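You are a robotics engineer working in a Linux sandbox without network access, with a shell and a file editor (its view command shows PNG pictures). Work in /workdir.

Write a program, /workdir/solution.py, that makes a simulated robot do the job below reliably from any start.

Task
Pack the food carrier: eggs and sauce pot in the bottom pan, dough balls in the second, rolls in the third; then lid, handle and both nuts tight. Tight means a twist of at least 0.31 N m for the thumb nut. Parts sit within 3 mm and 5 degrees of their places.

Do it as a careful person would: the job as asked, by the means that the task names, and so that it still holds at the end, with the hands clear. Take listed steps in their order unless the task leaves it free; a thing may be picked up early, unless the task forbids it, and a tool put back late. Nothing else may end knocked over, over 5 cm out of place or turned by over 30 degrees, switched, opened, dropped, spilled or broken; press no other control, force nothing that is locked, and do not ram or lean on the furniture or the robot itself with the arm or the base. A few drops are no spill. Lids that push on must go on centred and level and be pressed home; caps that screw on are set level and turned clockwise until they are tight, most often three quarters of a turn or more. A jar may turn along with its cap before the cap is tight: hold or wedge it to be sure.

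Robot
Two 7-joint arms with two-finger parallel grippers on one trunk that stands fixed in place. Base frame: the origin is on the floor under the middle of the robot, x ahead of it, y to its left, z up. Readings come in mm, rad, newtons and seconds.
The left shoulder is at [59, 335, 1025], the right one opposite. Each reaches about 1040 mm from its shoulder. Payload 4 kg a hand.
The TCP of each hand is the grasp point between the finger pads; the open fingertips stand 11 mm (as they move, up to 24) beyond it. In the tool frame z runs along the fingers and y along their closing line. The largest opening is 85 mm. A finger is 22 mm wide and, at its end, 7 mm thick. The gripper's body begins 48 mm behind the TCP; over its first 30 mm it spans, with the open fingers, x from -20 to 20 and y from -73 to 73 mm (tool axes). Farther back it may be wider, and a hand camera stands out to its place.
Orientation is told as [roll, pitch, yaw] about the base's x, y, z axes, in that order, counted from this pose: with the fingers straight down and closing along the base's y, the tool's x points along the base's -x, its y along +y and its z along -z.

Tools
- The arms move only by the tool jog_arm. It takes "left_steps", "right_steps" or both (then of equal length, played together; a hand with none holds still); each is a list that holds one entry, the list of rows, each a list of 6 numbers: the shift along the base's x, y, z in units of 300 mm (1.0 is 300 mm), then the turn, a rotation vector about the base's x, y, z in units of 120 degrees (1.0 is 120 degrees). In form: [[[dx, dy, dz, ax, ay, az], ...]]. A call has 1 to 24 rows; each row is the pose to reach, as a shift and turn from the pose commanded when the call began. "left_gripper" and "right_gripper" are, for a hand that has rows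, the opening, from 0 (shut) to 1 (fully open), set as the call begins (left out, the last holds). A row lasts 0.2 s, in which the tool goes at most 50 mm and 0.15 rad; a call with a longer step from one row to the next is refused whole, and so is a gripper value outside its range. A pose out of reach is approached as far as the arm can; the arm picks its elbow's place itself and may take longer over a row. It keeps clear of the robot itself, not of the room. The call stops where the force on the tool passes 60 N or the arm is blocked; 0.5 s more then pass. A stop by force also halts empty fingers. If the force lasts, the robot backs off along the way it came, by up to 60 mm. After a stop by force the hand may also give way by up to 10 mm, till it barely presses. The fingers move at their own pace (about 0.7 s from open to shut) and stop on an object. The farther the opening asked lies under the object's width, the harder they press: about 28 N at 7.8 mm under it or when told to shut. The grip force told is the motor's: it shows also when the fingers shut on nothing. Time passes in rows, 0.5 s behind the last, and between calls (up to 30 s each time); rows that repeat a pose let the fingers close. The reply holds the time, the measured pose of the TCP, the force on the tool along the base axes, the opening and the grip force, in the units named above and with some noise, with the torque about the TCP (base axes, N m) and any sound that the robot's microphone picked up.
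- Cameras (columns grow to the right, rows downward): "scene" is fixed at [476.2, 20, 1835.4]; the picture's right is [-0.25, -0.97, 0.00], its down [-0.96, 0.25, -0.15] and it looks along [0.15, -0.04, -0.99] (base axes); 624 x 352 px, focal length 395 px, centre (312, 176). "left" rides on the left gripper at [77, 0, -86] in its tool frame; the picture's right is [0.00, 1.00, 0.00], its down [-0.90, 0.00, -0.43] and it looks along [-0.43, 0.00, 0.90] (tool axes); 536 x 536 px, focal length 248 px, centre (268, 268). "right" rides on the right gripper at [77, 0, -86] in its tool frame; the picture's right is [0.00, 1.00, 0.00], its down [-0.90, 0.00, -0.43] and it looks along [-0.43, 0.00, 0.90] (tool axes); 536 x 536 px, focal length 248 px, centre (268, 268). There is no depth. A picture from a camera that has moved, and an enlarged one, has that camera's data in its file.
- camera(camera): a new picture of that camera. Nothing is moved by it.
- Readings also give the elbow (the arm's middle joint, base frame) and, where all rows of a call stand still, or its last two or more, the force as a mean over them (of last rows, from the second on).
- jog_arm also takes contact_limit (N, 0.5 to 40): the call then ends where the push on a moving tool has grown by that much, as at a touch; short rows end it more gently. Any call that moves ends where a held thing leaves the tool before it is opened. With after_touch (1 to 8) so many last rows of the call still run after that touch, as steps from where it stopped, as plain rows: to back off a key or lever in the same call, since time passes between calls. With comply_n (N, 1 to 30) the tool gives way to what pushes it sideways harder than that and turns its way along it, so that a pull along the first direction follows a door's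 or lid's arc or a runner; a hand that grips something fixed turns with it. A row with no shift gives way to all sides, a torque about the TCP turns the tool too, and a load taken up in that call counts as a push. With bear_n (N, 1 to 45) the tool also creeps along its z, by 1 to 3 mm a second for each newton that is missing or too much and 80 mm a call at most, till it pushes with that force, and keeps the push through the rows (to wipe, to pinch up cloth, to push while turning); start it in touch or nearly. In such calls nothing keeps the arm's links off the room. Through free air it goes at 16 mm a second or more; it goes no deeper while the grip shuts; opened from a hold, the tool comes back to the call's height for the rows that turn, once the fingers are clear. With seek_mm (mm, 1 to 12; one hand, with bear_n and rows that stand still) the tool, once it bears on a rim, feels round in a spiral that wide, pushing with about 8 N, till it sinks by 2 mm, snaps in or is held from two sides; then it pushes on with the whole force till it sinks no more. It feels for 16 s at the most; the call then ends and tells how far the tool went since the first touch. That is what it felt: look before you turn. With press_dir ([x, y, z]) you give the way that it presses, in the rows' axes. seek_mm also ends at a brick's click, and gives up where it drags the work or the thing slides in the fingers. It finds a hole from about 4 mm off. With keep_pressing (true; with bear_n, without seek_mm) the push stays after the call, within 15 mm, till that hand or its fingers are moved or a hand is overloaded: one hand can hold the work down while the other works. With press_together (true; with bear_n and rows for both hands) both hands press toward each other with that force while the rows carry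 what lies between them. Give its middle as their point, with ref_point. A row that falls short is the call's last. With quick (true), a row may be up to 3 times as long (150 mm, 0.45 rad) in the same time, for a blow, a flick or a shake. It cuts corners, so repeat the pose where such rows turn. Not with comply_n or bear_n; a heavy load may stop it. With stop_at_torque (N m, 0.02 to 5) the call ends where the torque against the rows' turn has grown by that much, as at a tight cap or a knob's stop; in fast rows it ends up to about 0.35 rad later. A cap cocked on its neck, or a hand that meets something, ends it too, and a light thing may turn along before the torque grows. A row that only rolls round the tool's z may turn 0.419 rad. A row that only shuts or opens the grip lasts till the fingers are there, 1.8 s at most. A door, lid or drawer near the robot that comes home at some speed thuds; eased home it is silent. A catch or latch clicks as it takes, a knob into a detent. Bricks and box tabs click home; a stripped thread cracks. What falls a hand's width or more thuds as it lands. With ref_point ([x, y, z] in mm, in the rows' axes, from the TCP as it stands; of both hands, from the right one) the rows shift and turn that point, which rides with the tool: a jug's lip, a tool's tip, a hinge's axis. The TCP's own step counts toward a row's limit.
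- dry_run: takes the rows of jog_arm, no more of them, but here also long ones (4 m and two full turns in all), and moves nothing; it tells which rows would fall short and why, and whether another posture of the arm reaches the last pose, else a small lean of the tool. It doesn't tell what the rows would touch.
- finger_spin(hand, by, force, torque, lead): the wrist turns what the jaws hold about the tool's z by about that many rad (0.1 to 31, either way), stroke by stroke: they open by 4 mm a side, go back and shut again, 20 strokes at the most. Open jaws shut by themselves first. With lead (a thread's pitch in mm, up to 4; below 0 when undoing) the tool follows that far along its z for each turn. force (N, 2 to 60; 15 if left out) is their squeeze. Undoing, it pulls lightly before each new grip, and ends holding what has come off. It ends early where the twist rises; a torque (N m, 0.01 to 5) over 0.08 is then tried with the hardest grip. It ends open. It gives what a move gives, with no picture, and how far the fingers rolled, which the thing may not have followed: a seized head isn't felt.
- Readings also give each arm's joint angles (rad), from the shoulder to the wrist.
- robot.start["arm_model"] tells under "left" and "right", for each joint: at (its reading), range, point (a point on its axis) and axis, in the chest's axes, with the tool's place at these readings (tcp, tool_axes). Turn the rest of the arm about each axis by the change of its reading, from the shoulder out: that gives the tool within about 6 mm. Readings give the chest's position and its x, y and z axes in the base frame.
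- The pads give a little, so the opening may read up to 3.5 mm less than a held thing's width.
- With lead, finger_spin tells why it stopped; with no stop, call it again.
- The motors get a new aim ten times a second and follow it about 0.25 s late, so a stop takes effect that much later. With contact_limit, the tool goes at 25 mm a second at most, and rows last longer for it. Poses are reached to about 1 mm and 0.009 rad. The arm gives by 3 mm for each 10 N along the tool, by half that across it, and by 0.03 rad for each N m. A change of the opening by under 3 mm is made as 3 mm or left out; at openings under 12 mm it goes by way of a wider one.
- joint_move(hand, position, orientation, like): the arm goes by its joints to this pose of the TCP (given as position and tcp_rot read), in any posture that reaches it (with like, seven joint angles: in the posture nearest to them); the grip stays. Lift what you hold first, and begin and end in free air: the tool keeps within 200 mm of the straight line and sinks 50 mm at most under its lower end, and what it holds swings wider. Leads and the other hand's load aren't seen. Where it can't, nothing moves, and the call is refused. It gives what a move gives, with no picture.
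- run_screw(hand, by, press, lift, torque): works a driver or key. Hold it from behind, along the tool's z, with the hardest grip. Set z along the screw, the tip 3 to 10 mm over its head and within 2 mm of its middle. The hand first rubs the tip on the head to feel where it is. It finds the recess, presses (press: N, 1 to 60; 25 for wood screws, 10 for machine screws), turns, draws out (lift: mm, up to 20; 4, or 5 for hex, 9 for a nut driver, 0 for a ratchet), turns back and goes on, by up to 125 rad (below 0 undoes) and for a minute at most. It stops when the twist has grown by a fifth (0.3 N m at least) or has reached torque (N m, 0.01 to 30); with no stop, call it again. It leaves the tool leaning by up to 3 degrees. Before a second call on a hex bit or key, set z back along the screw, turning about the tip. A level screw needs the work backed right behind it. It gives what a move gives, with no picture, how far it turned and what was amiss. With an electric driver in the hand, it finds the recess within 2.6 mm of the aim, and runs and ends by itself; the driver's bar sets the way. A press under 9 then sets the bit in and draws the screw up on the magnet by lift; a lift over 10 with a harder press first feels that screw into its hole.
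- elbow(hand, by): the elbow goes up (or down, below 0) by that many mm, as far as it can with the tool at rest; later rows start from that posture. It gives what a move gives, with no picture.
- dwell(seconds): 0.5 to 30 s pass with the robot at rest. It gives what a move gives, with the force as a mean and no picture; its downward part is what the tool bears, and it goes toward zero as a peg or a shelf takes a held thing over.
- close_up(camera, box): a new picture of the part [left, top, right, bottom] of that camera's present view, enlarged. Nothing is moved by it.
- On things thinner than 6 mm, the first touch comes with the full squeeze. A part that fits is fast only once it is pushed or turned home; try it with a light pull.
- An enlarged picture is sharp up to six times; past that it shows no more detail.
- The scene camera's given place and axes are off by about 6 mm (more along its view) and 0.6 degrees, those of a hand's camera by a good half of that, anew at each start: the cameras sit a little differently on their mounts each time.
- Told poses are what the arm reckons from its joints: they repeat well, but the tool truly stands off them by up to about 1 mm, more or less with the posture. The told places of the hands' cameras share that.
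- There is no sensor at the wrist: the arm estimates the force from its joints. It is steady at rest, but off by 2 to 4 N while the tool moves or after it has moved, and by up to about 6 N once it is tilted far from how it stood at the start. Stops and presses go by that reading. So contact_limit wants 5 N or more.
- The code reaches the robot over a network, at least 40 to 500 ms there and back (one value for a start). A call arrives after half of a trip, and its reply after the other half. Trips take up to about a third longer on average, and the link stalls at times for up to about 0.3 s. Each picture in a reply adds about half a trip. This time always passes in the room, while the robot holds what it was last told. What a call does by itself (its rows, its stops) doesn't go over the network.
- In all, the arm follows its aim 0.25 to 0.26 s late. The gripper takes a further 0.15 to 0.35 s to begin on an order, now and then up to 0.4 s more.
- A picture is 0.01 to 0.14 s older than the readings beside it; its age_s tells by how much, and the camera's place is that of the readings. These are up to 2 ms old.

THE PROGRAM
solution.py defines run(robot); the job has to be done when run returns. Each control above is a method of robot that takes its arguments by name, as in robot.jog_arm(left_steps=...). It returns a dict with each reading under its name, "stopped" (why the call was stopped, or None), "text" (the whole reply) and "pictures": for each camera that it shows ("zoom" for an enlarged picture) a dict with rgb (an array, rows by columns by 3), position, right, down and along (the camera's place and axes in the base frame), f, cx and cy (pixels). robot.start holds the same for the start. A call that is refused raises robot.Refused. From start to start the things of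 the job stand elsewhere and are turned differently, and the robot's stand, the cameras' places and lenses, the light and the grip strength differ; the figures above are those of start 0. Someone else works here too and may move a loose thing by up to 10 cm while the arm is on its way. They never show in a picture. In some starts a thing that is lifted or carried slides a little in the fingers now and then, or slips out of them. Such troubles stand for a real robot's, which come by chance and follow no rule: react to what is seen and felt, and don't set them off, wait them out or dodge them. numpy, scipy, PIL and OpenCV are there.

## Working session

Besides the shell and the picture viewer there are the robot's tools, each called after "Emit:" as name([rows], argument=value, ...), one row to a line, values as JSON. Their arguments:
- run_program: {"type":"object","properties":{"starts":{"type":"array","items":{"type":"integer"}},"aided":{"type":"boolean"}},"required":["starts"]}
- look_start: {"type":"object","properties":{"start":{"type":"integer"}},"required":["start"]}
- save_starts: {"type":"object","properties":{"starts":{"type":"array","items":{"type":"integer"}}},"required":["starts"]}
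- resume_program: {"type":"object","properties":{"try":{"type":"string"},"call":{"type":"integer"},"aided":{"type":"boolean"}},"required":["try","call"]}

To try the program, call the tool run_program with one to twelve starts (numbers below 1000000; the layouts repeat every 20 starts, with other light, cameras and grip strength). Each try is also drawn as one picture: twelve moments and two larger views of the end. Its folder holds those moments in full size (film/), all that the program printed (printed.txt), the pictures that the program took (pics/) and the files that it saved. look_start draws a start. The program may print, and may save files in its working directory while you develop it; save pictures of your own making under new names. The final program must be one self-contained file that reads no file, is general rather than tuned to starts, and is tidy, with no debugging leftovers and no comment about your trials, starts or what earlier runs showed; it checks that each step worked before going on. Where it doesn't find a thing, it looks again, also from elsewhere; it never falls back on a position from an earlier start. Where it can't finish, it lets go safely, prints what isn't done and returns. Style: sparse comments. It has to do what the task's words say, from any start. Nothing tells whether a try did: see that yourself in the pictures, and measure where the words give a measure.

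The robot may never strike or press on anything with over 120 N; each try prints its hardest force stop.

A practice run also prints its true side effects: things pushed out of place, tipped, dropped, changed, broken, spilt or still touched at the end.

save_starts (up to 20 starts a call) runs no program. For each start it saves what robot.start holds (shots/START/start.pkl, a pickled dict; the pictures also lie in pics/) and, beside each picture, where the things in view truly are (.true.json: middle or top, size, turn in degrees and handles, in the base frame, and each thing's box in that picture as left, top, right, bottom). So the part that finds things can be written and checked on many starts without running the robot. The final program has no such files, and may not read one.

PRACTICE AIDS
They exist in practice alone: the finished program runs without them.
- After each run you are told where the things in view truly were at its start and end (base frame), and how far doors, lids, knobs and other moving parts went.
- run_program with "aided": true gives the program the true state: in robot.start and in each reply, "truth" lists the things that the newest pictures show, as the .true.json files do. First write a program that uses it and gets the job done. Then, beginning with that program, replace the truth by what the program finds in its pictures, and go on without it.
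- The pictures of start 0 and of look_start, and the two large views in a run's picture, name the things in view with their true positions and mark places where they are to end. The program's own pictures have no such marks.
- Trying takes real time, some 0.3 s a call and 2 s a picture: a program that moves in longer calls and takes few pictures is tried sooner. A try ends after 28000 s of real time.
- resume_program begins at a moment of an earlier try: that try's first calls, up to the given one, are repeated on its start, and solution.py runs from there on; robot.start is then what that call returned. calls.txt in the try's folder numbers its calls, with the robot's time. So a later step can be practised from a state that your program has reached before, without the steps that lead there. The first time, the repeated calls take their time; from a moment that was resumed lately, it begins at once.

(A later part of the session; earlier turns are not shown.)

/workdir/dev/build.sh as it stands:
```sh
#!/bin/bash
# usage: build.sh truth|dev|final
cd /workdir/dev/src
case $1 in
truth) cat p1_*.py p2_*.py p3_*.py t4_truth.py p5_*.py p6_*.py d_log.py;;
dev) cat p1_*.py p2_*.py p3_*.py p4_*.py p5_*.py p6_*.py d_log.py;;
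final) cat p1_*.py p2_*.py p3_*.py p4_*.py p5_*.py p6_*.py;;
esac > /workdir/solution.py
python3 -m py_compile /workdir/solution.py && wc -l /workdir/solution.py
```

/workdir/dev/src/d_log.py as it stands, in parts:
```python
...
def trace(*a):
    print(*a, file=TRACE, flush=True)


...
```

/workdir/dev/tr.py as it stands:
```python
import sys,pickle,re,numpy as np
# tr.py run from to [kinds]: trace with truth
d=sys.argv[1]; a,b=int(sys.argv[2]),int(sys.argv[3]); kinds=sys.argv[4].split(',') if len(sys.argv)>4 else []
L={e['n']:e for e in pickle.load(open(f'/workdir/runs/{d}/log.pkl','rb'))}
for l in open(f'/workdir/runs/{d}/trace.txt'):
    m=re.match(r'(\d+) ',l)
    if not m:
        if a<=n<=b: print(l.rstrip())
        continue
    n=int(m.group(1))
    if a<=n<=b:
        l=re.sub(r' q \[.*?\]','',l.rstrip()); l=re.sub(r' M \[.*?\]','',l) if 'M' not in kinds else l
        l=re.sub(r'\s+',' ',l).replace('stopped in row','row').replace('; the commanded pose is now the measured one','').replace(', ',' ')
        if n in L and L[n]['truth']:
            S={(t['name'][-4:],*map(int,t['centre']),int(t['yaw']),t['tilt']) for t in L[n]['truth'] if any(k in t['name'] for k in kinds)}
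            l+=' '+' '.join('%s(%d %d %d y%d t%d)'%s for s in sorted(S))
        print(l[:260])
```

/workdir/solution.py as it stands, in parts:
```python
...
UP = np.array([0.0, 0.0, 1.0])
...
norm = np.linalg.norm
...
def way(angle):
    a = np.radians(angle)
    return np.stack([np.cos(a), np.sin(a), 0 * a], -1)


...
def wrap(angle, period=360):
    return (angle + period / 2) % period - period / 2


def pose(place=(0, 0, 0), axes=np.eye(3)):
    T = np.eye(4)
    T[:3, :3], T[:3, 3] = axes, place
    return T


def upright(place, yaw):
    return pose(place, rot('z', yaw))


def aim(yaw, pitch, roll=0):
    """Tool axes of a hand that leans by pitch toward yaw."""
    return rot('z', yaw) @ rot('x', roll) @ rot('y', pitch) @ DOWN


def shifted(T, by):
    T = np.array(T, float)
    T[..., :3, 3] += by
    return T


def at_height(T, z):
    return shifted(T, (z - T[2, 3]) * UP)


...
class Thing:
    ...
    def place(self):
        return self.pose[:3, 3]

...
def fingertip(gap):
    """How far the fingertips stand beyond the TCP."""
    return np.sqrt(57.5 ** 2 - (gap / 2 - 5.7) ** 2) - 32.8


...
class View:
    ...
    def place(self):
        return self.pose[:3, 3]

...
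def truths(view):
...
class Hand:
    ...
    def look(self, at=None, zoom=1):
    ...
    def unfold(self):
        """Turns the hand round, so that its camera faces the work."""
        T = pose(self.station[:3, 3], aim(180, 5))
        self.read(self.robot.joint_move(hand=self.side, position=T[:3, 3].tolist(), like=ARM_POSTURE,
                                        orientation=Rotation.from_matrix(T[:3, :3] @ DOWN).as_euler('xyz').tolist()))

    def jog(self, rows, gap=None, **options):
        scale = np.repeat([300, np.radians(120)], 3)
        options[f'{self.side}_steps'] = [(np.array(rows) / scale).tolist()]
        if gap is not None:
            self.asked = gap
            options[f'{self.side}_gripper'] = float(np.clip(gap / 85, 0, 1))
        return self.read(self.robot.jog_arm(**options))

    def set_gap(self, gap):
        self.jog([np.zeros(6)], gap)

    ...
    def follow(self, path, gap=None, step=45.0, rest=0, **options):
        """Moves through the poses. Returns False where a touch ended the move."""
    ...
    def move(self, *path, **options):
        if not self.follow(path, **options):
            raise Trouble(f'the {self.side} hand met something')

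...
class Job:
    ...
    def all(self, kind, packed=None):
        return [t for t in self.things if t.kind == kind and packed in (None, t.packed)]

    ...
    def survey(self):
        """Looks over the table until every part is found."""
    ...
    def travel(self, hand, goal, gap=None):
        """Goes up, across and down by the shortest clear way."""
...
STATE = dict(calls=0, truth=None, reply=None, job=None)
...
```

Emit:
run_program(starts=[1,2,4,5,6,7,8,9], aided=true)

```text
start 1: the program ran to its end; ended at 402 s after 342 calls; force stops 0; side effects: carrier ball broken; picture: runs/019_start1/film.png
truly, at the start (base frame, mm): stacking pan middle [629.0, 305.0, 757.0], turned -90.0 degrees; stacking pan middle [799.0, 305.0, 757.0], turned -90.0 degrees; boiled egg middle [594.0, -113.0, 748.0], turned -88.0 degrees; boiled egg middle [594.0, -198.0, 748.0], turned -88.0 degrees; sauce pot middle [594.0, -280.0, 747.0], turned -90.0 degrees; dough ball middle [678.0, -107.0, 745.0], turned -84.0 degrees; dough ball middle [678.0, -182.0, 745.0], turned -84.0 degrees; dough ball middle [678.0, -257.0, 745.0], turned -84.0 degrees; knotted roll middle [674.0, -345.0, 748.0], turned -90.0 degrees; knotted roll middle [764.0, -345.0, 748.0], turned -90.0 degrees; carrier lid middle [804.0, -175.0, 742.0], turned -90.0 degrees; carrier handle middle [744.0, 450.0, 763.0], turned 0.0 degrees; thumb nut middle [614.0, 140.0, 736.0], turned -90.0 degrees; thumb nut middle [614.0, 75.0, 736.0], turned -90.0 degrees; carrier parts board middle [714.0, 40.0, 725.0], turned -90.0 degrees; bottom pan middle [789.0, 40.0, 839.0], turned -90.0 degrees
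truly, at the end (base frame, mm): stacking pan middle [629.0, 305.0, 757.0], turned -90.0 degrees; stacking pan middle [799.0, 305.0, 757.0], turned -90.0 degrees; boiled egg middle [594.0, -113.0, 748.0], turned -88.0 degrees; boiled egg middle [594.0, -198.0, 748.0], turned -88.0 degrees; sauce pot middle [594.0, -280.0, 747.0], turned -90.0 degrees; dough ball middle [678.0, -104.0, 745.0], turned -81.0 degrees; dough ball middle [678.0, -182.0, 745.0], turned -91.0 degrees; dough ball middle [679.0, -254.0, 746.0], turned -79.0 degrees; knotted roll middle [696.0, -342.0, 748.0], turned -91.0 degrees; knotted roll middle [777.0, -342.0, 748.0], turned -90.0 degrees; carrier lid middle [804.0, -175.0, 742.0], turned -90.0 degrees; carrier handle middle [744.0, 450.0, 763.0], turned 0.0 degrees; thumb nut middle [614.0, 140.0, 736.0], turned -90.0 degrees; thumb nut middle [614.0, 75.0, 736.0], turned -90.0 degrees; carrier parts board middle [714.0, 40.0, 725.0], turned -90.0 degrees; bottom pan middle [789.0, 40.0, 839.0], turned -90.0 degrees
calls 342 time 401.6 cpu 5

start 2: the program ran to its end; ended at 420 s after 336 calls; force stops 0; side effects: none; picture: runs/019_start2/film.png
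truly, at the start (base frame, mm): stacking pan middle [629.0, 305.0, 757.0], turned -90.0 degrees; stacking pan middle [799.0, 305.0, 757.0], turned -90.0 degrees; boiled egg middle [594.0, -113.0, 748.0], turned -88.0 degrees; boiled egg middle [594.0, -198.0, 748.0], turned -88.0 degrees; sauce pot middle [594.0, -280.0, 747.0], turned -90.0 degrees; dough ball middle [678.0, -107.0, 745.0], turned -84.0 degrees; dough ball middle [678.0, -182.0, 745.0], turned -84.0 degrees; dough ball middle [678.0, -257.0, 745.0], turned -84.0 degrees; knotted roll middle [674.0, -345.0, 748.0], turned -90.0 degrees; knotted roll middle [764.0, -345.0, 748.0], turned -90.0 degrees; carrier lid middle [804.0, -175.0, 742.0], turned -90.0 degrees; carrier handle middle [744.0, 450.0, 763.0], turned 0.0 degrees; thumb nut middle [614.0, 140.0, 736.0], turned -90.0 degrees; thumb nut middle [614.0, 75.0, 736.0], turned -90.0 degrees; carrier parts board middle [714.0, 40.0, 725.0], turned -90.0 degrees; bottom pan middle [789.0, 40.0, 839.0], turned -90.0 degrees
truly, at the end (base frame, mm): stacking pan middle [629.0, 305.0, 757.0], turned -90.0 degrees; stacking pan middle [799.0, 305.0, 757.0], turned -90.0 degrees; boiled egg middle [594.0, -113.0, 748.0], turned -88.0 degrees; boiled egg middle [594.0, -198.0, 748.0], turned -88.0 degrees; sauce pot middle [594.0, -280.0, 747.0], turned -90.0 degrees; dough ball middle [681.0, -105.0, 746.0], turned -85.0 degrees; dough ball middle [677.0, -182.0, 745.0], turned -80.0 degrees; dough ball middle [680.0, -255.0, 746.0], turned -84.0 degrees; knotted roll middle [613.0, -368.0, 748.0], turned -89.0 degrees; knotted roll middle [774.0, -347.0, 748.0], turned -89.0 degrees; carrier lid middle [804.0, -175.0, 742.0], turned -90.0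 degrees; carrier handle middle [744.0, 450.0, 763.0], turned 0.0 degrees; thumb nut middle [614.0, 140.0, 736.0], turned -90.0 degrees; thumb nut middle [614.0, 75.0, 736.0], turned -90.0 degrees; carrier parts board middle [714.0, 40.0, 725.0], turned -90.0 degrees; bottom pan middle [789.0, 40.0, 839.0], turned -90.0 degrees
calls 336 time 420.1 cpu 5

start 4: the program ran to its end; ended at 435 s after 336 calls; force stops 0; side effects: none; picture: runs/019_start4/film.png
truly, at the start (base frame, mm): stacking pan middle [629.0, 305.0, 757.0], turned -90.0 degrees; stacking pan middle [799.0, 305.0, 757.0], turned -90.0 degrees; boiled egg middle [594.0, -113.0, 748.0], turned -88.0 degrees; boiled egg middle [594.0, -198.0, 748.0], turned -88.0 degrees; sauce pot middle [594.0, -280.0, 747.0], turned -90.0 degrees; dough ball middle [678.0, -107.0, 745.0], turned -84.0 degrees; dough ball middle [678.0, -182.0, 745.0], turned -84.0 degrees; dough ball middle [678.0, -257.0, 745.0], turned -84.0 degrees; knotted roll middle [674.0, -345.0, 748.0], turned -90.0 degrees; knotted roll middle [764.0, -345.0, 748.0], turned -90.0 degrees; carrier lid middle [804.0, -175.0, 742.0], turned -90.0 degrees; carrier handle middle [744.0, 450.0, 763.0], turned 0.0 degrees; thumb nut middle [614.0, 140.0, 736.0], turned -90.0 degrees; thumb nut middle [614.0, 75.0, 736.0], turned -90.0 degrees; carrier parts board middle [714.0, 40.0, 725.0], turned -90.0 degrees
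truly, at the end (base frame, mm): stacking pan middle [629.0, 305.0, 757.0], turned -90.0 degrees; stacking pan middle [799.0, 305.0, 757.0], turned -90.0 degrees; boiled egg middle [594.0, -113.0, 748.0], turned -88.0 degrees; boiled egg middle [594.0, -198.0, 748.0], turned -88.0 degrees; sauce pot middle [594.0, -275.0, 747.0], turned -90.0 degrees; dough ball middle [679.0, -104.0, 746.0], turned -82.0 degrees; dough ball middle [678.0, -180.0, 745.0], turned -84.0 degrees; dough ball middle [680.0, -255.0, 746.0], turned -85.0 degrees; knotted roll middle [612.0, -353.0, 748.0], turned -86.0 degrees; knotted roll middle [774.0, -342.0, 748.0], turned -90.0 degrees; carrier lid middle [804.0, -175.0, 742.0], turned -90.0 degrees; carrier handle middle [744.0, 450.0, 763.0], turned 0.0 degrees; thumb nut middle [614.0, 140.0, 736.0], turned -90.0 degrees; thumb nut middle [614.0, 75.0, 736.0], turned -90.0 degrees; carrier parts board middle [714.0, 40.0, 725.0], turned -90.0 degrees; bottom pan middle [789.0, 40.0, 839.0], turned -90.0 degrees
calls 336 time 434.8 cpu 4

start 5: the program ran to its end; ended at 474 s after 338 calls; force stops 0; side effects: none; picture: runs/019_start5/film.png
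truly, at the start (base frame, mm): stacking pan middle [629.0, 305.0, 757.0], turned -90.0 degrees; stacking pan middle [799.0, 305.0, 757.0], turned -90.0 degrees; boiled egg middle [594.0, -113.0, 748.0], turned -88.0 degrees; boiled egg middle [594.0, -198.0, 748.0], turned -88.0 degrees; sauce pot middle [594.0, -280.0, 747.0], turned -90.0 degrees; dough ball middle [678.0, -107.0, 745.0], turned -84.0 degrees; dough ball middle [678.0, -182.0, 745.0], turned -84.0 degrees; dough ball middle [678.0, -257.0, 745.0], turned -84.0 degrees; knotted roll middle [674.0, -345.0, 748.0], turned -90.0 degrees; knotted roll middle [764.0, -345.0, 748.0], turned -90.0 degrees; carrier lid middle [804.0, -175.0, 742.0], turned -90.0 degrees; carrier handle middle [744.0, 450.0, 763.0], turned 0.0 degrees; thumb nut middle [614.0, 140.0, 736.0], turned -90.0 degrees; thumb nut middle [614.0, 75.0, 736.0], turned -90.0 degrees; carrier parts board middle [714.0, 40.0, 725.0], turned -90.0 degrees
truly, at the end (base frame, mm): stacking pan middle [629.0, 305.0, 757.0], turned -90.0 degrees; stacking pan middle [799.0, 305.0, 757.0], turned -90.0 degrees; boiled egg middle [594.0, -113.0, 748.0], turned -88.0 degrees; boiled egg middle [594.0, -198.0, 748.0], turned -88.0 degrees; sauce pot middle [594.0, -280.0, 747.0], turned -90.0 degrees; dough ball middle [680.0, -104.0, 746.0], turned -85.0 degrees; dough ball middle [680.0, -179.0, 746.0], turned -75.0 degrees; dough ball middle [680.0, -253.0, 746.0], turned -79.0 degrees; knotted roll middle [624.0, -362.0, 748.0], turned -90.0 degrees; knotted roll middle [774.0, -339.0, 748.0], turned -89.0 degrees; carrier lid middle [804.0, -175.0, 742.0], turned -90.0 degrees; carrier handle middle [744.0, 450.0, 763.0], turned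 0.0 degrees; thumb nut middle [614.0, 140.0, 736.0], turned -90.0 degrees; thumb nut middle [614.0, 75.0, 736.0], turned -90.0 degrees; carrier parts board middle [714.0, 40.0, 725.0], turned -90.0 degrees; bottom pan middle [789.0, 40.0, 839.0], turned -90.0 degrees
calls 338 time 474.1 cpu 4

start 6: the program ran to its end; ended at 405 s after 340 calls; force stops 0; side effects: carrier ball broken; carrier ball broken; picture: runs/019_start6/film.png
truly, at the start (base frame, mm): stacking pan middle [629.0, 305.0, 757.0], turned -90.0 degrees; stacking pan middle [799.0, 305.0, 757.0], turned -90.0 degrees; boiled egg middle [594.0, -113.0, 748.0], turned -88.0 degrees; boiled egg middle [594.0, -198.0, 748.0], turned -88.0 degrees; sauce pot middle [594.0, -280.0, 747.0], turned -90.0 degrees; dough ball middle [678.0, -107.0, 745.0], turned -84.0 degrees; dough ball middle [678.0, -182.0, 745.0], turned -84.0 degrees; dough ball middle [678.0, -257.0, 745.0], turned -84.0 degrees; knotted roll middle [674.0, -345.0, 748.0], turned -90.0 degrees; knotted roll middle [764.0, -345.0, 748.0], turned -90.0 degrees; carrier lid middle [804.0, -175.0, 742.0], turned -90.0 degrees; carrier handle middle [744.0, 450.0, 763.0], turned 0.0 degrees; thumb nut middle [614.0, 140.0, 736.0], turned -90.0 degrees; thumb nut middle [614.0, 75.0, 736.0], turned -90.0 degrees; carrier parts board middle [714.0, 40.0, 725.0], turned -90.0 degrees
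truly, at the end (base frame, mm): stacking pan middle [629.0, 305.0, 757.0], turned -90.0 degrees; stacking pan middle [799.0, 305.0, 757.0], turned -90.0 degrees; boiled egg middle [594.0, -113.0, 748.0], turned -88.0 degrees; boiled egg middle [594.0, -198.0, 748.0], turned -88.0 degrees; sauce pot middle [594.0, -280.0, 747.0], turned -90.0 degrees; dough ball middle [678.0, -108.0, 745.0], turned -84.0 degrees; dough ball middle [679.0, -180.0, 745.0], turned -83.0 degrees; dough ball middle [681.0, -256.0, 745.0], turned -83.0 degrees; knotted roll middle [683.0, -346.0, 748.0], turned -90.0 degrees; knotted roll middle [773.0, -345.0, 748.0], turned -90.0 degrees; carrier lid middle [804.0, -175.0, 742.0], turned -90.0 degrees; carrier handle middle [744.0, 450.0, 763.0], turned 0.0 degrees; thumb nut middle [614.0, 140.0, 736.0], turned -90.0 degrees; thumb nut middle [614.0, 75.0, 736.0], turned -90.0 degrees; carrier parts board middle [714.0, 40.0, 725.0], turned -90.0 degrees; bottom pan middle [789.0, 40.0, 839.0], turned -90.0 degrees
calls 340 time 405.2 cpu 5

start 7: the program ran to its end; ended at 372 s after 337 calls; force stops 0; side effects: none; picture: runs/019_start7/film.png
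truly, at the start (base frame, mm): stacking pan middle [629.0, 305.0, 757.0], turned -90.0 degrees; stacking pan middle [799.0, 305.0, 757.0], turned -90.0 degrees; boiled egg middle [594.0, -113.0, 748.0], turned -88.0 degrees; boiled egg middle [594.0, -198.0, 748.0], turned -88.0 degrees; sauce pot middle [594.0, -280.0, 747.0], turned -90.0 degrees; dough ball middle [678.0, -107.0, 745.0], turned -84.0 degrees; dough ball middle [678.0, -182.0, 745.0], turned -84.0 degrees; dough ball middle [678.0, -257.0, 745.0], turned -84.0 degrees; knotted roll middle [674.0, -345.0, 748.0], turned -90.0 degrees; knotted roll middle [764.0, -345.0, 748.0], turned -90.0 degrees; carrier lid middle [804.0, -175.0, 742.0], turned -90.0 degrees; carrier handle middle [744.0, 450.0, 763.0], turned 0.0 degrees; thumb nut middle [614.0, 140.0, 736.0], turned -90.0 degrees; thumb nut middle [614.0, 75.0, 736.0], turned -90.0 degrees; carrier parts board middle [714.0, 40.0, 725.0], turned -90.0 degrees; bottom pan middle [789.0, 40.0, 839.0], turned -90.0 degrees
truly, at the end (base frame, mm): stacking pan middle [629.0, 305.0, 757.0], turned -90.0 degrees; stacking pan middle [799.0, 305.0, 757.0], turned -90.0 degrees; boiled egg middle [594.0, -113.0, 748.0], turned -88.0 degrees; boiled egg middle [594.0, -198.0, 748.0], turned -88.0 degrees; sauce pot middle [594.0, -280.0, 747.0], turned -90.0 degrees; dough ball middle [681.0, -104.0, 746.0], turned -84.0 degrees; dough ball middle [678.0, -181.0, 745.0], turned -77.0 degrees; dough ball middle [678.0, -254.0, 745.0], turned -81.0 degrees; knotted roll middle [680.0, -342.0, 748.0], turned -91.0 degrees; knotted roll middle [776.0, -340.0, 748.0], turned -89.0 degrees; carrier lid middle [804.0, -175.0, 742.0], turned -90.0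 degrees; carrier handle middle [744.0, 450.0, 763.0], turned 0.0 degrees; thumb nut middle [614.0, 140.0, 736.0], turned -90.0 degrees; thumb nut middle [614.0, 75.0, 736.0], turned -90.0 degrees; carrier parts board middle [714.0, 40.0, 725.0], turned -90.0 degrees; bottom pan middle [789.0, 40.0, 839.0], turned -90.0 degrees
calls 337 time 371.5 cpu 4

start 8: the program ran to its end; ended at 394 s after 337 calls; force stops 0; side effects: none; picture: runs/019_start8/film.png
truly, at the start (base frame, mm): stacking pan middle [629.0, 305.0, 757.0], turned -90.0 degrees; stacking pan middle [799.0, 305.0, 757.0], turned -90.0 degrees; boiled egg middle [594.0, -113.0, 748.0], turned -88.0 degrees; boiled egg middle [594.0, -198.0, 748.0], turned -88.0 degrees; sauce pot middle [594.0, -280.0, 747.0], turned -90.0 degrees; dough ball middle [678.0, -107.0, 745.0], turned -84.0 degrees; dough ball middle [678.0, -182.0, 745.0], turned -84.0 degrees; dough ball middle [678.0, -257.0, 745.0], turned -84.0 degrees; knotted roll middle [674.0, -345.0, 748.0], turned -90.0 degrees; knotted roll middle [764.0, -345.0, 748.0], turned -90.0 degrees; carrier lid middle [804.0, -175.0, 742.0], turned -90.0 degrees; carrier handle middle [744.0, 450.0, 763.0], turned 0.0 degrees; thumb nut middle [614.0, 140.0, 736.0], turned -90.0 degrees; thumb nut middle [614.0, 75.0, 736.0], turned -90.0 degrees; carrier parts board middle [714.0, 40.0, 725.0], turned -90.0 degrees; bottom pan middle [789.0, 40.0, 839.0], turned -90.0 degrees
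truly, at the end (base frame, mm): stacking pan middle [629.0, 305.0, 757.0], turned -90.0 degrees; stacking pan middle [799.0, 305.0, 757.0], turned -90.0 degrees; boiled egg middle [594.0, -113.0, 748.0], turned -88.0 degrees; boiled egg middle [594.0, -198.0, 748.0], turned -88.0 degrees; sauce pot middle [594.0, -280.0, 747.0], turned -90.0 degrees; dough ball middle [679.0, -105.0, 745.0], turned -83.0 degrees; dough ball middle [680.0, -181.0, 745.0], turned -81.0 degrees; dough ball middle [679.0, -254.0, 746.0], turned -82.0 degrees; knotted roll middle [685.0, -344.0, 748.0], turned -90.0 degrees; knotted roll middle [777.0, -342.0, 748.0], turned -88.0 degrees; carrier lid middle [804.0, -175.0, 742.0], turned -90.0 degrees; carrier handle middle [744.0, 450.0, 763.0], turned 0.0 degrees; thumb nut middle [614.0, 140.0, 736.0], turned -90.0 degrees; thumb nut middle [614.0, 75.0, 736.0], turned -90.0 degrees; carrier parts board middle [714.0, 40.0, 725.0], turned -90.0 degrees; bottom pan middle [789.0, 40.0, 839.0], turned -90.0 degrees
calls 337 time 394.4 cpu 5

start 9: the program ran to its end; ended at 500 s after 339 calls; force stops 0; side effects: carrier ball broken; picture: runs/019_start9/film.png
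truly, at the start (base frame, mm): stacking pan middle [629.0, 305.0, 757.0], turned -90.0 degrees; stacking pan middle [799.0, 305.0, 757.0], turned -90.0 degrees; boiled egg middle [594.0, -113.0, 748.0], turned -88.0 degrees; boiled egg middle [594.0, -198.0, 748.0], turned -88.0 degrees; sauce pot middle [594.0, -280.0, 747.0], turned -90.0 degrees; dough ball middle [678.0, -107.0, 745.0], turned -84.0 degrees; dough ball middle [678.0, -182.0, 745.0], turned -84.0 degrees; dough ball middle [678.0, -257.0, 745.0], turned -84.0 degrees; knotted roll middle [674.0, -345.0, 748.0], turned -90.0 degrees; knotted roll middle [764.0, -345.0, 748.0], turned -90.0 degrees; carrier lid middle [804.0, -175.0, 742.0], turned -90.0 degrees; carrier handle middle [744.0, 450.0, 763.0], turned 0.0 degrees; thumb nut middle [614.0, 140.0, 736.0], turned -90.0 degrees; thumb nut middle [614.0, 75.0, 736.0], turned -90.0 degrees
truly, at the end (base frame, mm): stacking pan middle [629.0, 305.0, 757.0], turned -90.0 degrees; stacking pan middle [799.0, 305.0, 757.0], turned -90.0 degrees; boiled egg middle [594.0, -113.0, 748.0], turned -88.0 degrees; boiled egg middle [594.0, -198.0, 748.0], turned -88.0 degrees; sauce pot middle [594.0, -280.0, 747.0], turned -90.0 degrees; dough ball middle [679.0, -109.0, 745.0], turned -91.0 degrees; dough ball middle [680.0, -182.0, 745.0], turned -83.0 degrees; dough ball middle [681.0, -257.0, 746.0], turned -85.0 degrees; knotted roll middle [685.0, -348.0, 748.0], turned -91.0 degrees; knotted roll middle [775.0, -352.0, 748.0], turned -93.0 degrees; carrier lid middle [804.0, -175.0, 742.0], turned -90.0 degrees; carrier handle middle [744.0, 450.0, 763.0], turned 0.0 degrees; thumb nut middle [614.0, 140.0, 736.0], turned -90.0 degrees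; thumb nut middle [614.0, 75.0, 736.0], turned -90.0 degrees; carrier parts board middle [714.0, 40.0, 725.0], turned -90.0 degrees; bottom pan middle [789.0, 40.0, 839.0], turned -90.0 degrees
calls 339 time 500.1 cpu 5
```

```bash
cd /workdir; for s in 1 6 9 2; do echo "== $s"; grep "RES ball" runs/019_start$s/trace.txt | cut -c10- | sed 's/(\([0-9.]*\)s z[-+0-9.]*)/(\1)/g; s/4[5-7]\.[0-9]\/0\.[0-9]([0-9.]*) //' | paste - - - ; done
```

```text
== 1
direct 181 37.3/4.5(1.3) up 37.3/4.7 	steps 207 40.0/16.8(0.9) 37.3/16.9(1.4) up 38.0/0.1 LOST	deep 159 38.9/2.5(1.4) up 38.9/1.5 
direct 207 38.4/3.0(1.2) up 38.0/1.6 	steps 169 42.3/0.0(1.1) 46.0/1.2!(2.0) up 38.9/1.7 	deep 175 39.1/0.7!(2.2) up 39.1/0.8 
steps 200 42.3/1.1(1.3) 46.0/1.7!(1.8) up 38.4/0.1 LOST	deep 175 38.0/1.9(1.6) up 38.0/1.1 LOST	direct 183 37.5/1.5(1.4) up 37.3/1.4 
steps 152 42.1/0.0(1.3) 48.1/0.5!(1.8) up 37.5/0.1 LOST	deep 195 38.4/0.3(1.2) up 38.4/0.0 LOST	direct 182 35.6/17.0(1.2) up 37.5/0.0 LOST
deep 170 38.0/4.1(1.4) up 37.5/3.6 	direct 197 36.8/5.0(1.4) up 36.8/4.2 	steps 168 42.8/0.7(0.9) 36.8/5.7(1.2) up 36.8/4.0 
deep 177 39.1/1.4!(2.1) up 39.1/1.2 	direct 158 38.9/1.9(1.1) up 38.4/1.2 LOST	steps 174 42.3/0.2(1.0) 38.0/4.7(1.0) up 38.0/0.1 LOST
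== 6
direct 181 39.6/2.9(1.3) up 38.3/1.1 LOST	steps 207 41.9/1.1(1.3) 37.6/17.6(1.1) up 38.3/0.1 LOST	deep 159 38.3/2.5(1.4) up 38.3/1.9 
direct 207 38.3/2.0(1.2) up 38.3/0.8 LOST	steps 169 41.9/0.0(1.0) 39.2/3.0(1.0) up 38.3/0.0 LOST	deep 175 36.7/15.8(1.5) up 38.9/1.2 
steps 200 42.5/0.9(1.3) 38.9/0.7!(1.9) up 38.9/1.3 	deep 175 38.3/1.9(1.2) up 38.3/0.4 LOST	direct 183 38.9/1.2(1.2) up 38.9/1.5 
steps 152 42.5/0.0(1.0) 38.3/1.1(1.4) up 38.0/0.7 LOST	deep 195 38.9/1.2(1.2) up 38.9/1.2 	direct 182 38.0/1.8(1.6) up 37.6/1.5 
deep 170 42.5/11.0!(2.2) up 38.9/2.4 	direct 197 38.9/3.0(2.0) up 38.9/2.7 	steps 168 41.2/13.2(1.1) 39.2/2.1(1.4) up 39.2/1.5 
deep 177 38.9/2.4(1.3) up 38.9/1.6 	direct 158 38.0/2.2(2.2) up 38.0/1.9 	steps 174 41.9/0.7(1.3) 38.0/2.2(1.3) up 38.0/2.7 
== 9
direct 181 39.4/2.4(1.6) up 39.4/2.4 	steps 207 42.5/0.8(1.6) 38.2/2.9(1.5) up 38.2/2.9 	deep 159 39.4/2.5(1.5) up 39.4/1.5 
direct 207 39.4/2.0(2.1) up 37.4/0.1 LOST	steps 169 42.1/0.0(1.3) 38.6/2.1(1.2) up 38.6/1.1 LOST	deep 175 36.7/20.6(1.7) up 38.2/0.5 LOST
steps 200 41.7/8.3(1.4) 51.1/1.1!(0.8) up 39.4/2.7 	deep 175 47.6/0.1!(2.3) up 38.6/2.1 	direct 183 39.4/1.5(2.2) up 39.4/1.9 
steps 152 42.1/0.5(1.6) 37.8/2.8(1.5) up 37.8/2.0 	deep 195 38.6/2.8(1.5) up 38.6/2.8 	direct 182 39.4/1.9!(2.5) up 39.4/2.5 
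deep 170 39.4/2.6(1.5) up 39.4/2.1 	direct 197 43.3/8.6!(2.8) up 39.4/2.1 	steps 168 40.6/19.1(1.3) 38.6/1.3(1.1) up 38.6/2.3 
deep 177 39.4/1.8(2.4) up 39.4/1.5 	direct 158 38.6/2.5(1.5) up 38.2/2.3 	steps 174 42.5/0.5(1.3) 38.2/3.0(1.4) up 38.2/2.1 
== 2
direct 181 39.1/2.9(1.2) up 39.1/2.1 	steps 207 42.3/0.4(1.4) 38.9/3.4(1.1) up 38.9/3.1 	deep 159 39.7/2.3(1.5) up 39.7/2.1 
direct 207 39.1/3.0(1.5) up 39.1/1.9 	steps 169 42.0/0.7(1.4) 39.1/2.8(1.2) up 39.1/2.8 	deep 175 39.1/2.9(1.3) up 39.1/2.3 
steps 200 35.7/8.2(2.0) 39.7/2.3(0.9) up 39.1/2.4 	deep 175 39.1/1.9(1.3) up 38.9/2.0 	direct 183 39.1/3.7(1.3) up 38.9/2.6 
steps 152 42.3/0.1(1.3) 39.1/3.2(1.1) up 38.9/1.4 	deep 195 39.7/2.3(1.5) up 39.7/1.5 	direct 182 39.1/2.8(1.5) up 39.1/2.2 
deep 170 39.7/1.8(1.4) up 39.7/1.5 	direct 197 39.1/2.7(1.4) up 39.1/2.6 	steps 168 42.3/0.5(1.4) 39.1/2.4(1.3) up 39.1/2.0 
deep 177 39.1/2.5(1.5) up 39.1/2.5 	direct 158 38.9/2.3(1.5) up 38.9/1.9 	steps 174 41.5/7.6(1.1) 40.0/3.2!(0.8) up 39.1/2.0 
```

```bash
cd /workdir; python3 - <<'EOF'
import re,collections,numpy as np
D=collections.defaultdict(list)
for s in (1,2,4,5,6,7,8,9):
    for l in open(f'runs/019_start{s}/trace.txt'):
        if l.startswith('RES'):
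            w=l.split(); m=re.findall(r'([\d.]+)/([\d.]+)(!?)\(([\d.]+)s z([-+\d.]+)\)',l); up=re.search(r'up ([\d.]+)/([\d.]+)',l)
            D[w[1],w[2]].append((s,any(x[2] for x in m),'LOST' in l,float(m[-1][0]),float(m[-1][1]),float(up.group(2)),float(m[-1][4])))
for k,v in D.items():
    a=np.array(v,float); print(k,len(v),'stop',[int(x[0]) for x in v if x[1]],'lost',[int(x[0]) for x in v if x[2]],'gf',np.percentile(a[:,4],[0,10,50,90,100]).round(1),'up',np.percentile(a[:,5],[0,10,50,90,100]).round(1),'dz',np.median(a[:,6]))
EOF
grep -h "RES roll" runs/019_start*/trace.txt | grep '!\|LOST' | cut -c10-
```

```text
('ball', 'direct') 48 stop [9, 9] lost [1, 1, 6, 6, 9] gf [ 1.2  1.9  2.6  3.6 17. ] up [0.  1.3 2.2 2.9 4.7] dz 0.5
('ball', 'steps') 48 stop [1, 1, 1, 2, 4, 4, 4, 5, 5, 6, 7, 8, 9] lost [1, 1, 1, 1, 5, 6, 6, 6, 7, 8, 9] gf [ 0.3  1.2  2.6  4.  17.6] up [0.  0.1 2.1 3.  4. ] dz 0.2
('ball', 'deep') 48 stop [1, 1, 4, 5, 6, 9] lost [1, 1, 6, 9] gf [ 0.1  1.2  2.3  3.4 20.6] up [0.  1.1 2.  2.5 3.6] dz 0.5
('roll', 'direct') 32 stop [1] lost [] gf [2.7 2.9 3.2 3.8 7.8] up [1.8 2.  2.4 2.8 3. ] dz 1.9
('roll', 'near') 32 stop [1] lost [] gf [2.5 2.8 3.2 3.7 6.7] up [1.6 2.1 2.5 2.8 3. ] dz 1.7
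('roll', 'deep') 32 stop [] lost [] gf [2.4 2.7 3.1 3.4 4.2] up [1.7 1.8 2.3 2.9 3.1] dz 1.95
('roll', 'back') 32 stop [] lost [] gf [2.1 2.1 2.8 3.2 3.6] up [1.8 2.1 2.4 2.8 3.1] dz 2.55
('roll', 'high') 32 stop [1] lost [] gf [2.1 2.7 3.3 3.9 4. ] up [1.9 2.1 2.4 2.8 3. ] dz 1.5
direct 180 62.3/7.8!(2.5s z+1.1) up 60.5/3.0 
near 181 74.3/0.0(1.2s z+0.1) 61.2/6.7!(2.3s z+0.0) up 60.0/2.6 
high 180 62.3/2.1!(2.4s z+0.3) up 62.3/2.2 
```

```bash
cd /workdir; cat > dev/x_soft.py <<'EOF'


def soft_test(robot):
    job = Job(robot)
    for hand in job.hands:
        hand.unfold()
    job.survey()
    hand = job.hands[1]
    def grip(pitch, height, deep, aside=3, roll=0):
        axes = aim(0, pitch, roll)
        return pose(height * UP + axes @ [aside, 0, deep - fingertip(41)], axes)
    def cycle(thing, name, pitch=25, height=19, deep=6, ask=41, wide=60, turn=0, rise=0, aside=3, side=0, roll=0, burst=0):
        hand.look(thing.place, 4)
        t = min([t for t in truths(type('V', (), dict(truth=STATE['truth']))) if t.kind == thing.kind], key=lambda t: norm(t.place - thing.place))
        thing.pose = at_height(t.pose, 728)
        yaw = 180 + wrap(thing.yaw, 90) + turn
        T = upright(thing.place + side * way(yaw + 90), yaw) @ grip(pitch, height, deep, aside, roll)
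        hand.move(at_height(T, hand.place[2]), gap=wide)
        hand.move(T, step=12, rest=1)
        out = []
        def rec(stop):
            out.append('%.1f/%.1f%s' % (hand.gap, hand.squeeze, '!' if stop else ''))
        if rise:
            rec(hand.jog([np.r_[0, 0, rise * k / 4, 0, 0, 0] for k in (1, 2, 3, 4)], ask))
        else:
            rec(hand.jog([np.zeros(6)], ask))
        for k in range(burst):
            v = hand.look(thing.place + 20 * UP, 2.5)
        for k in range(2):
            rec(hand.jog([np.zeros(6)]))
        hand.set_gap(wide)
        hand.follow([shifted(T, 36 * UP)], step=20)
        trace('RES', name, STATE['calls'], *out)
    balls = job.all('ball')
    TR = dict(base={}, tip=dict(deep=1), high=dict(height=26), low=dict(height=12, deep=2, pitch=15), diag=dict(turn=40), flat=dict(pitch=0, aside=0), rise=dict(rise=5, height=17),
              edge=dict(aside=9), cross=dict(turn=85), deep=dict(deep=16, pitch=5, height=21, aside=0), firm=dict(ask=36), firmer=dict(ask=34))
    for k, thing in enumerate(balls):
        job.travel(hand, upright(thing.place + 45 * UP, 180) @ grip(25, 19, 6), 60)
        if k == 0:
            for c in range(3):
                cycle(thing, 'burst', burst=5)
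        for rep in range(2 if k < 2 else 1):
            for name, kw in TR.items():
                cycle(thing, name, **kw)
    job.travel(hand, hand.station)


_run = soft_test
EOF
dev/build.sh truth; cat dev/x_soft.py >> solution.py; python3 dev/mock.py {} q
```

```text
1176 /workdir/solution.py
calls 529 time 601.9 cpu 5
```

Emit:
run_program(starts=[1,6,9], aided=true)

```text
start 1: the program ran to its end; ended at 560 s after 529 calls; force stops 0; side effects: carrier ball broken; carrier ball broken; picture: runs/020_start1/film.png
truly, at the start (base frame, mm): stacking pan middle [629.0, 305.0, 757.0], turned -90.0 degrees; stacking pan middle [799.0, 305.0, 757.0], turned -90.0 degrees; boiled egg middle [594.0, -113.0, 748.0], turned -88.0 degrees; boiled egg middle [594.0, -198.0, 748.0], turned -88.0 degrees; sauce pot middle [594.0, -280.0, 747.0], turned -90.0 degrees; dough ball middle [678.0, -107.0, 745.0], turned -84.0 degrees; dough ball middle [678.0, -182.0, 745.0], turned -84.0 degrees; dough ball middle [678.0, -257.0, 745.0], turned -84.0 degrees; knotted roll middle [674.0, -345.0, 748.0], turned -90.0 degrees; knotted roll middle [764.0, -345.0, 748.0], turned -90.0 degrees; carrier lid middle [804.0, -175.0, 742.0], turned -90.0 degrees; carrier handle middle [744.0, 450.0, 763.0], turned 0.0 degrees; thumb nut middle [614.0, 140.0, 736.0], turned -90.0 degrees; thumb nut middle [614.0, 75.0, 736.0], turned -90.0 degrees; carrier parts board middle [714.0, 40.0, 725.0], turned -90.0 degrees; bottom pan middle [789.0, 40.0, 839.0], turned -90.0 degrees
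truly, at the end (base frame, mm): stacking pan middle [629.0, 305.0, 757.0], turned -90.0 degrees; stacking pan middle [799.0, 305.0, 757.0], turned -90.0 degrees; boiled egg middle [594.0, -113.0, 748.0], turned -88.0 degrees; boiled egg middle [594.0, -198.0, 748.0], turned -88.0 degrees; sauce pot middle [594.0, -280.0, 747.0], turned -90.0 degrees; dough ball middle [682.0, -102.0, 746.0], turned -88.0 degrees; dough ball middle [679.0, -180.0, 745.0], turned -89.0 degrees; dough ball middle [680.0, -256.0, 745.0], turned -87.0 degrees; knotted roll middle [674.0, -345.0, 748.0], turned -90.0 degrees; knotted roll middle [764.0, -345.0, 748.0], turned -90.0 degrees; carrier lid middle [804.0, -175.0, 742.0], turned -90.0 degrees; carrier handle middle [744.0, 450.0, 763.0], turned 0.0 degrees; thumb nut middle [614.0, 140.0, 736.0], turned -90.0 degrees; thumb nut middle [614.0, 75.0, 736.0], turned -90.0 degrees; carrier parts board middle [714.0, 40.0, 725.0], turned -90.0 degrees; bottom pan middle [789.0, 40.0, 839.0], turned -90.0 degrees
calls 529 time 559.8 cpu 6

start 6: the program ran to its end; ended at 588 s after 529 calls; force stops 0; side effects: carrier ball broken; picture: runs/020_start6/film.png
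truly, at the start (base frame, mm): stacking pan middle [629.0, 305.0, 757.0], turned -90.0 degrees; stacking pan middle [799.0, 305.0, 757.0], turned -90.0 degrees; boiled egg middle [594.0, -113.0, 748.0], turned -88.0 degrees; boiled egg middle [594.0, -198.0, 748.0], turned -88.0 degrees; sauce pot middle [594.0, -280.0, 747.0], turned -90.0 degrees; dough ball middle [678.0, -107.0, 745.0], turned -84.0 degrees; dough ball middle [678.0, -182.0, 745.0], turned -84.0 degrees; dough ball middle [678.0, -257.0, 745.0], turned -84.0 degrees; knotted roll middle [674.0, -345.0, 748.0], turned -90.0 degrees; knotted roll middle [764.0, -345.0, 748.0], turned -90.0 degrees; carrier lid middle [804.0, -175.0, 742.0], turned -90.0 degrees; carrier handle middle [744.0, 450.0, 763.0], turned 0.0 degrees; thumb nut middle [614.0, 140.0, 736.0], turned -90.0 degrees; thumb nut middle [614.0, 75.0, 736.0], turned -90.0 degrees; carrier parts board middle [714.0, 40.0, 725.0], turned -90.0 degrees
truly, at the end (base frame, mm): stacking pan middle [629.0, 305.0, 757.0], turned -90.0 degrees; stacking pan middle [799.0, 305.0, 757.0], turned -90.0 degrees; boiled egg middle [594.0, -113.0, 748.0], turned -88.0 degrees; boiled egg middle [594.0, -198.0, 748.0], turned -88.0 degrees; sauce pot middle [594.0, -280.0, 747.0], turned -90.0 degrees; dough ball middle [679.0, -106.0, 745.0], turned -88.0 degrees; dough ball middle [680.0, -185.0, 745.0], turned -87.0 degrees; dough ball middle [680.0, -259.0, 745.0], turned -81.0 degrees; knotted roll middle [674.0, -345.0, 748.0], turned -90.0 degrees; knotted roll middle [764.0, -345.0, 748.0], turned -90.0 degrees; carrier lid middle [804.0, -175.0, 742.0], turned -90.0 degrees; carrier handle middle [744.0, 450.0, 763.0], turned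 0.0 degrees; thumb nut middle [614.0, 140.0, 736.0], turned -90.0 degrees; thumb nut middle [614.0, 75.0, 736.0], turned -90.0 degrees; carrier parts board middle [714.0, 40.0, 725.0], turned -90.0 degrees; bottom pan middle [789.0, 40.0, 839.0], turned -90.0 degrees
calls 529 time 587.5 cpu 6

start 9: the program ran to its end; ended at 730 s after 529 calls; force stops 0; side effects: carrier ball broken; picture: runs/020_start9/film.png
truly, at the start (base frame, mm): stacking pan middle [629.0, 305.0, 757.0], turned -90.0 degrees; stacking pan middle [799.0, 305.0, 757.0], turned -90.0 degrees; boiled egg middle [594.0, -113.0, 748.0], turned -88.0 degrees; boiled egg middle [594.0, -198.0, 748.0], turned -88.0 degrees; sauce pot middle [594.0, -280.0, 747.0], turned -90.0 degrees; dough ball middle [678.0, -107.0, 745.0], turned -84.0 degrees; dough ball middle [678.0, -182.0, 745.0], turned -84.0 degrees; dough ball middle [678.0, -257.0, 745.0], turned -84.0 degrees; knotted roll middle [674.0, -345.0, 748.0], turned -90.0 degrees; knotted roll middle [764.0, -345.0, 748.0], turned -90.0 degrees; carrier lid middle [804.0, -175.0, 742.0], turned -90.0 degrees; carrier handle middle [744.0, 450.0, 763.0], turned 0.0 degrees; thumb nut middle [614.0, 140.0, 736.0], turned -90.0 degrees; thumb nut middle [614.0, 75.0, 736.0], turned -90.0 degrees
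truly, at the end (base frame, mm): stacking pan middle [629.0, 305.0, 757.0], turned -90.0 degrees; stacking pan middle [799.0, 305.0, 757.0], turned -90.0 degrees; boiled egg middle [594.0, -113.0, 748.0], turned -88.0 degrees; boiled egg middle [594.0, -198.0, 748.0], turned -88.0 degrees; sauce pot middle [594.0, -280.0, 747.0], turned -90.0 degrees; dough ball middle [681.0, -113.0, 746.0], turned -88.0 degrees; dough ball middle [681.0, -187.0, 746.0], turned -88.0 degrees; dough ball middle [681.0, -261.0, 746.0], turned -84.0 degrees; knotted roll middle [674.0, -345.0, 748.0], turned -90.0 degrees; knotted roll middle [764.0, -345.0, 748.0], turned -90.0 degrees; carrier lid middle [808.0, -229.0, 742.0], turned -89.0 degrees; carrier handle middle [744.0, 450.0, 763.0], turned 0.0 degrees; thumb nut middle [614.0, 140.0, 736.0], turned -90.0 degrees; thumb nut middle [614.0, 75.0, 736.0], turned -90.0 degrees; carrier parts board middle [714.0, 40.0, 725.0], turned -90.0 degrees; bottom pan middle [789.0, 40.0, 839.0], turned -90.0 degrees
calls 529 time 729.5 cpu 6
```

```bash
cd /workdir; cat > dev/res.py <<'EOF'
import re,collections,sys,glob
D=collections.defaultdict(lambda:collections.defaultdict(list))
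for d in sorted(glob.glob(f'/workdir/runs/{sys.argv[1]}_start*')):
    for l in open(d+'/trace.txt'):
        if l.startswith('RES'):
            w=l.split(); m=[(float(a),float(b),c) for a,b,c in re.findall(r'([\d.]+)/([\d.]+)(!?)',l)]
            bad=any(c or b>7.5 for a,b,c in m) or max(a for a,b,c in m)-min(a for a,b,c in m)>1.3
            D[w[1]][d.split('start')[-1]].append('X' if bad else '%.1f'%m[-1][1])
for k,v in D.items(): print('%-8s'%k,' | '.join(s+': '+' '.join('%3s'%y for y in x) for s,x in v.items()))
EOF
python3 dev/res.py 020; grep -h "RES burst" runs/020_start*/trace.txt
```

```text
burst    1:   X 1.6 1.9 | 6:   X   X 0.4 | 9: 1.3 2.2 0.7
base     1: 1.7 0.2 1.3 0.1 1.5 | 6: 0.8 0.2   X 0.9 1.4 | 9:   X   X 1.1 1.4   X
tip      1:   X 0.2 1.2 0.1 1.3 | 6: 0.4 0.1 0.7 0.6 1.6 | 9: 0.5 0.7 0.9 0.0 0.3
high     1: 0.2 0.2   X 0.1   X | 6: 0.1 0.0 0.3 0.4   X | 9: 0.0 1.3 0.6   X 1.2
low      1:   X 0.3 1.1 0.0 1.4 | 6: 0.8 0.0   X 0.8 1.3 | 9: 0.3 0.4   X 1.0 1.8
diag     1: 1.4 0.6   X 0.8   X | 6:   X 1.0 1.7   X 0.8 | 9:   X 0.1 1.5 0.0 1.6
flat     1:   X 0.2 1.0 0.1 0.9 | 6: 0.3 0.3   X 1.3 1.0 | 9:   X   X 1.4   X   X
rise     1: 0.6 0.0 1.0 0.1 1.2 | 6: 0.4 0.1   X 0.4 1.2 | 9: 0.8 1.0   X 0.9 0.4
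edge     1: 0.2 0.1 1.4 0.1 1.0 | 6: 0.2 0.4   X   X 1.2 | 9: 0.1 0.5   X 0.5   X
cross    1: 0.6   X 0.7 0.7 0.7 | 6: 1.0 1.1 1.8 0.8 0.9 | 9: 0.4 0.2 0.8 1.3 0.2
deep     1: 0.1 0.2   X 0.1 1.2 | 6: 0.0 0.0   X   X 2.0 | 9: 0.6 1.5 0.7   X 0.5
firm     1:   X   X   X 0.8   X | 6: 3.9 2.6 2.7 3.4   X | 9: 3.6   X 3.2 3.2 3.1
firmer   1: 2.8   X 1.9   X 6.3 | 6: 4.1 3.8 5.1 4.4 2.5 | 9: 5.7 2.3 5.3 5.6 5.4
RES burst 20 42.1/0.6! 42.1/0.9 42.1/1.2
RES burst 33 41.6/1.9 41.6/1.0 41.6/1.6
RES burst 46 40.7/0.9 40.7/1.4 40.7/1.9
RES burst 20 41.6/1.1! 41.6/1.4 41.6/0.9
RES burst 33 42.5/0.1 41.2/0.3! 40.9/0.9
RES burst 46 41.2/0.6 41.2/0.6 41.2/0.4
RES burst 20 41.7/0.9 41.7/1.6 41.7/1.3
RES burst 33 40.6/3.5 40.6/1.9 40.6/2.2
RES burst 46 41.7/0.9 41.7/0.7 41.7/0.7
```

```bash
cd /workdir; grep -h "RES firm" runs/020_start1/trace.txt runs/020_start6/trace.txt runs/020_start9/trace.txt | cut -c5- | paste - -; n=$(grep "RES firm " runs/020_start1/trace.txt | head -1 | cut -d' ' -f3); python3 dev/tr.py 020_start1 $((n-7)) $((n+9)) ball,M | cut -c1-210
```

```text
firm 134 37.3/2.0! 36.8/1.6 36.8/1.6	firmer 142 35.2/2.4 35.2/2.9 35.2/2.8
firm 230 36.8/1.3! 36.8/1.4 36.8/1.0	firmer 238 32.0/18.8 35.2/6.7! 34.7/0.7!
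firm 327 36.3/6.9 37.3/0.7! 37.3/0.9	firmer 335 35.2/2.3 35.2/1.6 35.2/1.9
firm 423 36.8/1.4 36.8/1.5 36.8/0.8	firmer 431 35.2/1.3! 35.2/1.3 37.3/5.1
firm 520 36.3/7.7 36.1/5.4 36.1/5.9	firmer 528 36.1/6.4 36.1/6.2 36.1/6.3
firm 134 36.4/3.3 36.4/3.1 36.4/3.9	firmer 142 36.0/3.9 36.0/4.0 36.0/4.1
firm 230 37.3/2.9 37.3/2.4 37.3/2.6	firmer 238 36.0/4.1 36.0/4.6 36.0/3.8
firm 327 37.6/3.5 37.6/2.9 37.6/2.7	firmer 335 36.4/5.3 36.0/5.7 35.6/5.1
firm 423 37.6/3.5 37.6/3.2 37.6/3.4	firmer 431 36.4/5.5 36.4/5.1 36.4/4.4
firm 520 38.0/3.5 38.9/0.0 36.4/1.8!	firmer 528 34.4/2.7 34.4/2.9 34.4/2.5
firm 134 37.4/3.9 37.4/3.2 37.4/3.6	firmer 142 36.3/6.8 35.9/5.2 35.9/5.7
firm 230 37.1/3.5 37.1/0.9! 37.1/1.3	firmer 238 35.1/3.1 35.1/2.8 35.1/2.3
firm 327 37.4/4.6 37.8/4.2 37.8/3.2	firmer 335 36.7/6.2 36.7/5.1 36.7/5.3
firm 423 37.4/3.4 37.4/3.6 37.4/3.2	firmer 431 35.9/6.1 35.9/5.2 36.3/5.6
firm 520 37.8/3.9 37.4/3.2 37.4/3.1	firmer 528 36.3/4.9 36.3/4.5 36.3/5.4
127 None close_up right soft_test/cycle/look ball(678 -257 745 y-84 t18) ball(678 -182 745 y-84 t18) ball(680 -104 746 y-80 t24)
128 138.3 jog r soft_test/cycle 3 p [676.6 -104.9 791.6] [ 0.3 24.8 -169.9] F [-0.3 -1.7 -0.8] M [0.42 -0.02 -0.16] gap 60.5 0.1
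129 139.7 jog r soft_test/cycle 4 p [675.3 -104.5 763.8] [ -0.2 25.3 -170. ] F [-0.6 -0.3 1.2] M [0.06 0.07 -0.13] gap 60.5 0.0
130 141.7 jog r soft_test/cycle 1 p [675.0 -104.9 763.0] [ -0.2 25.2 -170.1] F [-0.4 -0.2 1.3] M [-0.01 0.14 -0.11] gap 37.3 2.0 STOP row 1 (right hand): the held thing left the tool; the commanded pose is now 
131 142.5 jog r soft_test/cycle 1 p [674.9 -104.9 763.0] [ -0.2 25.3 -170.1] F [-0.3 0.0 1.3] M [-0.04 0.15 -0.12] gap 36.8 1.6
132 143.3 jog r soft_test/cycle 1 p [675.0 -104.9 763.0] [ -0.2 25.3 -170.1] F [-0.3 -0.2 1.3] M [-0.02 0.14 -0.11] gap 36.8 1.6
133 144.7 jog r soft_test/cycle/set_gap 1 p [675.0 -104.9 763.0] [ -0.2 25.3 -170.1] F [-0.2 0.0 1.6] M [-0.04 0.15 -0.12] gap 60.7 0.1
134 145.6 jog r soft_test/cycle 2 p [675.5 -104.4 799.7] [ -0.3 24.9 -170. ] F [-1.3 -0.1 1.2] M [0.12 -0.05 -0.16] gap 60.7 0.1
RES firm 134 37.3/2.0! 36.8/1.6 36.8/1.6
135 None close_up right soft_test/cycle/look ball(678 -257 745 y-84 t18) ball(678 -182 745 y-84 t18) ball(680 -104 746 y-81 t24)
136 146.6 jog r soft_test/cycle 1 p [675.7 -104.5 799.5] [ 0.3 24.9 -170.8] F [-0.9 -0.5 1.4] M [0.25 0.02 -0.21] gap 60.7 0.0
137 148.2 jog r soft_test/cycle 5 p [676.0 -105.5 763.6] [ -0.2 25.4 -171.1] F [-0.2 -1.1 0.9] M [0.28 0.13 -0.1] gap 60.7 0.0
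138 149.5 jog r soft_test/cycle 1 p [675.9 -105.5 764.0] [ -0.2 25.4 -171.1] F [-0.5 -1.2 1.9] M [0.26 0.15 -0.11] gap 35.2 2.4
139 150.3 jog r soft_test/cycle 1 p [675.9 -105.5 764.0] [ -0.2 25.4 -171.1] F [-0.5 -1.4 2.1] M [0.29 0.14 -0.09] gap 35.2 2.9
140 151.1 jog r soft_test/cycle 1 p [675.9 -105.5 764.0] [ -0.2 25.4 -171.1] F [-0.6 -1.2 2.1] M [0.28 0.12 -0.1] gap 35.2 2.8
141 152.3 jog r soft_test/cycle/set_gap 1 p [675.7 -105.6 763.6] [ -0.2 25.4 -171.1] F [0.4 -1.5 0.7] M [0.32 0.17 -0.07] gap 60.7 0.1
142 153.4 jog r soft_test/cycle 2 p [675.6 -104.6 799.2] [ -0.2 24.8 -171.1] F [0.8 -1.3 -1.2] M [0.2 0.21 -0.14] gap 60.7 0.1
RES firmer 142 35.2/2.4 35.2/2.9 35.2/2.8
143 None close_up right soft_test/cycle/look ball(678 -257 745 y-84 t18) ball(678 -182 745 y-84 t18) ball(680 -104 746 y-82 t24)
```

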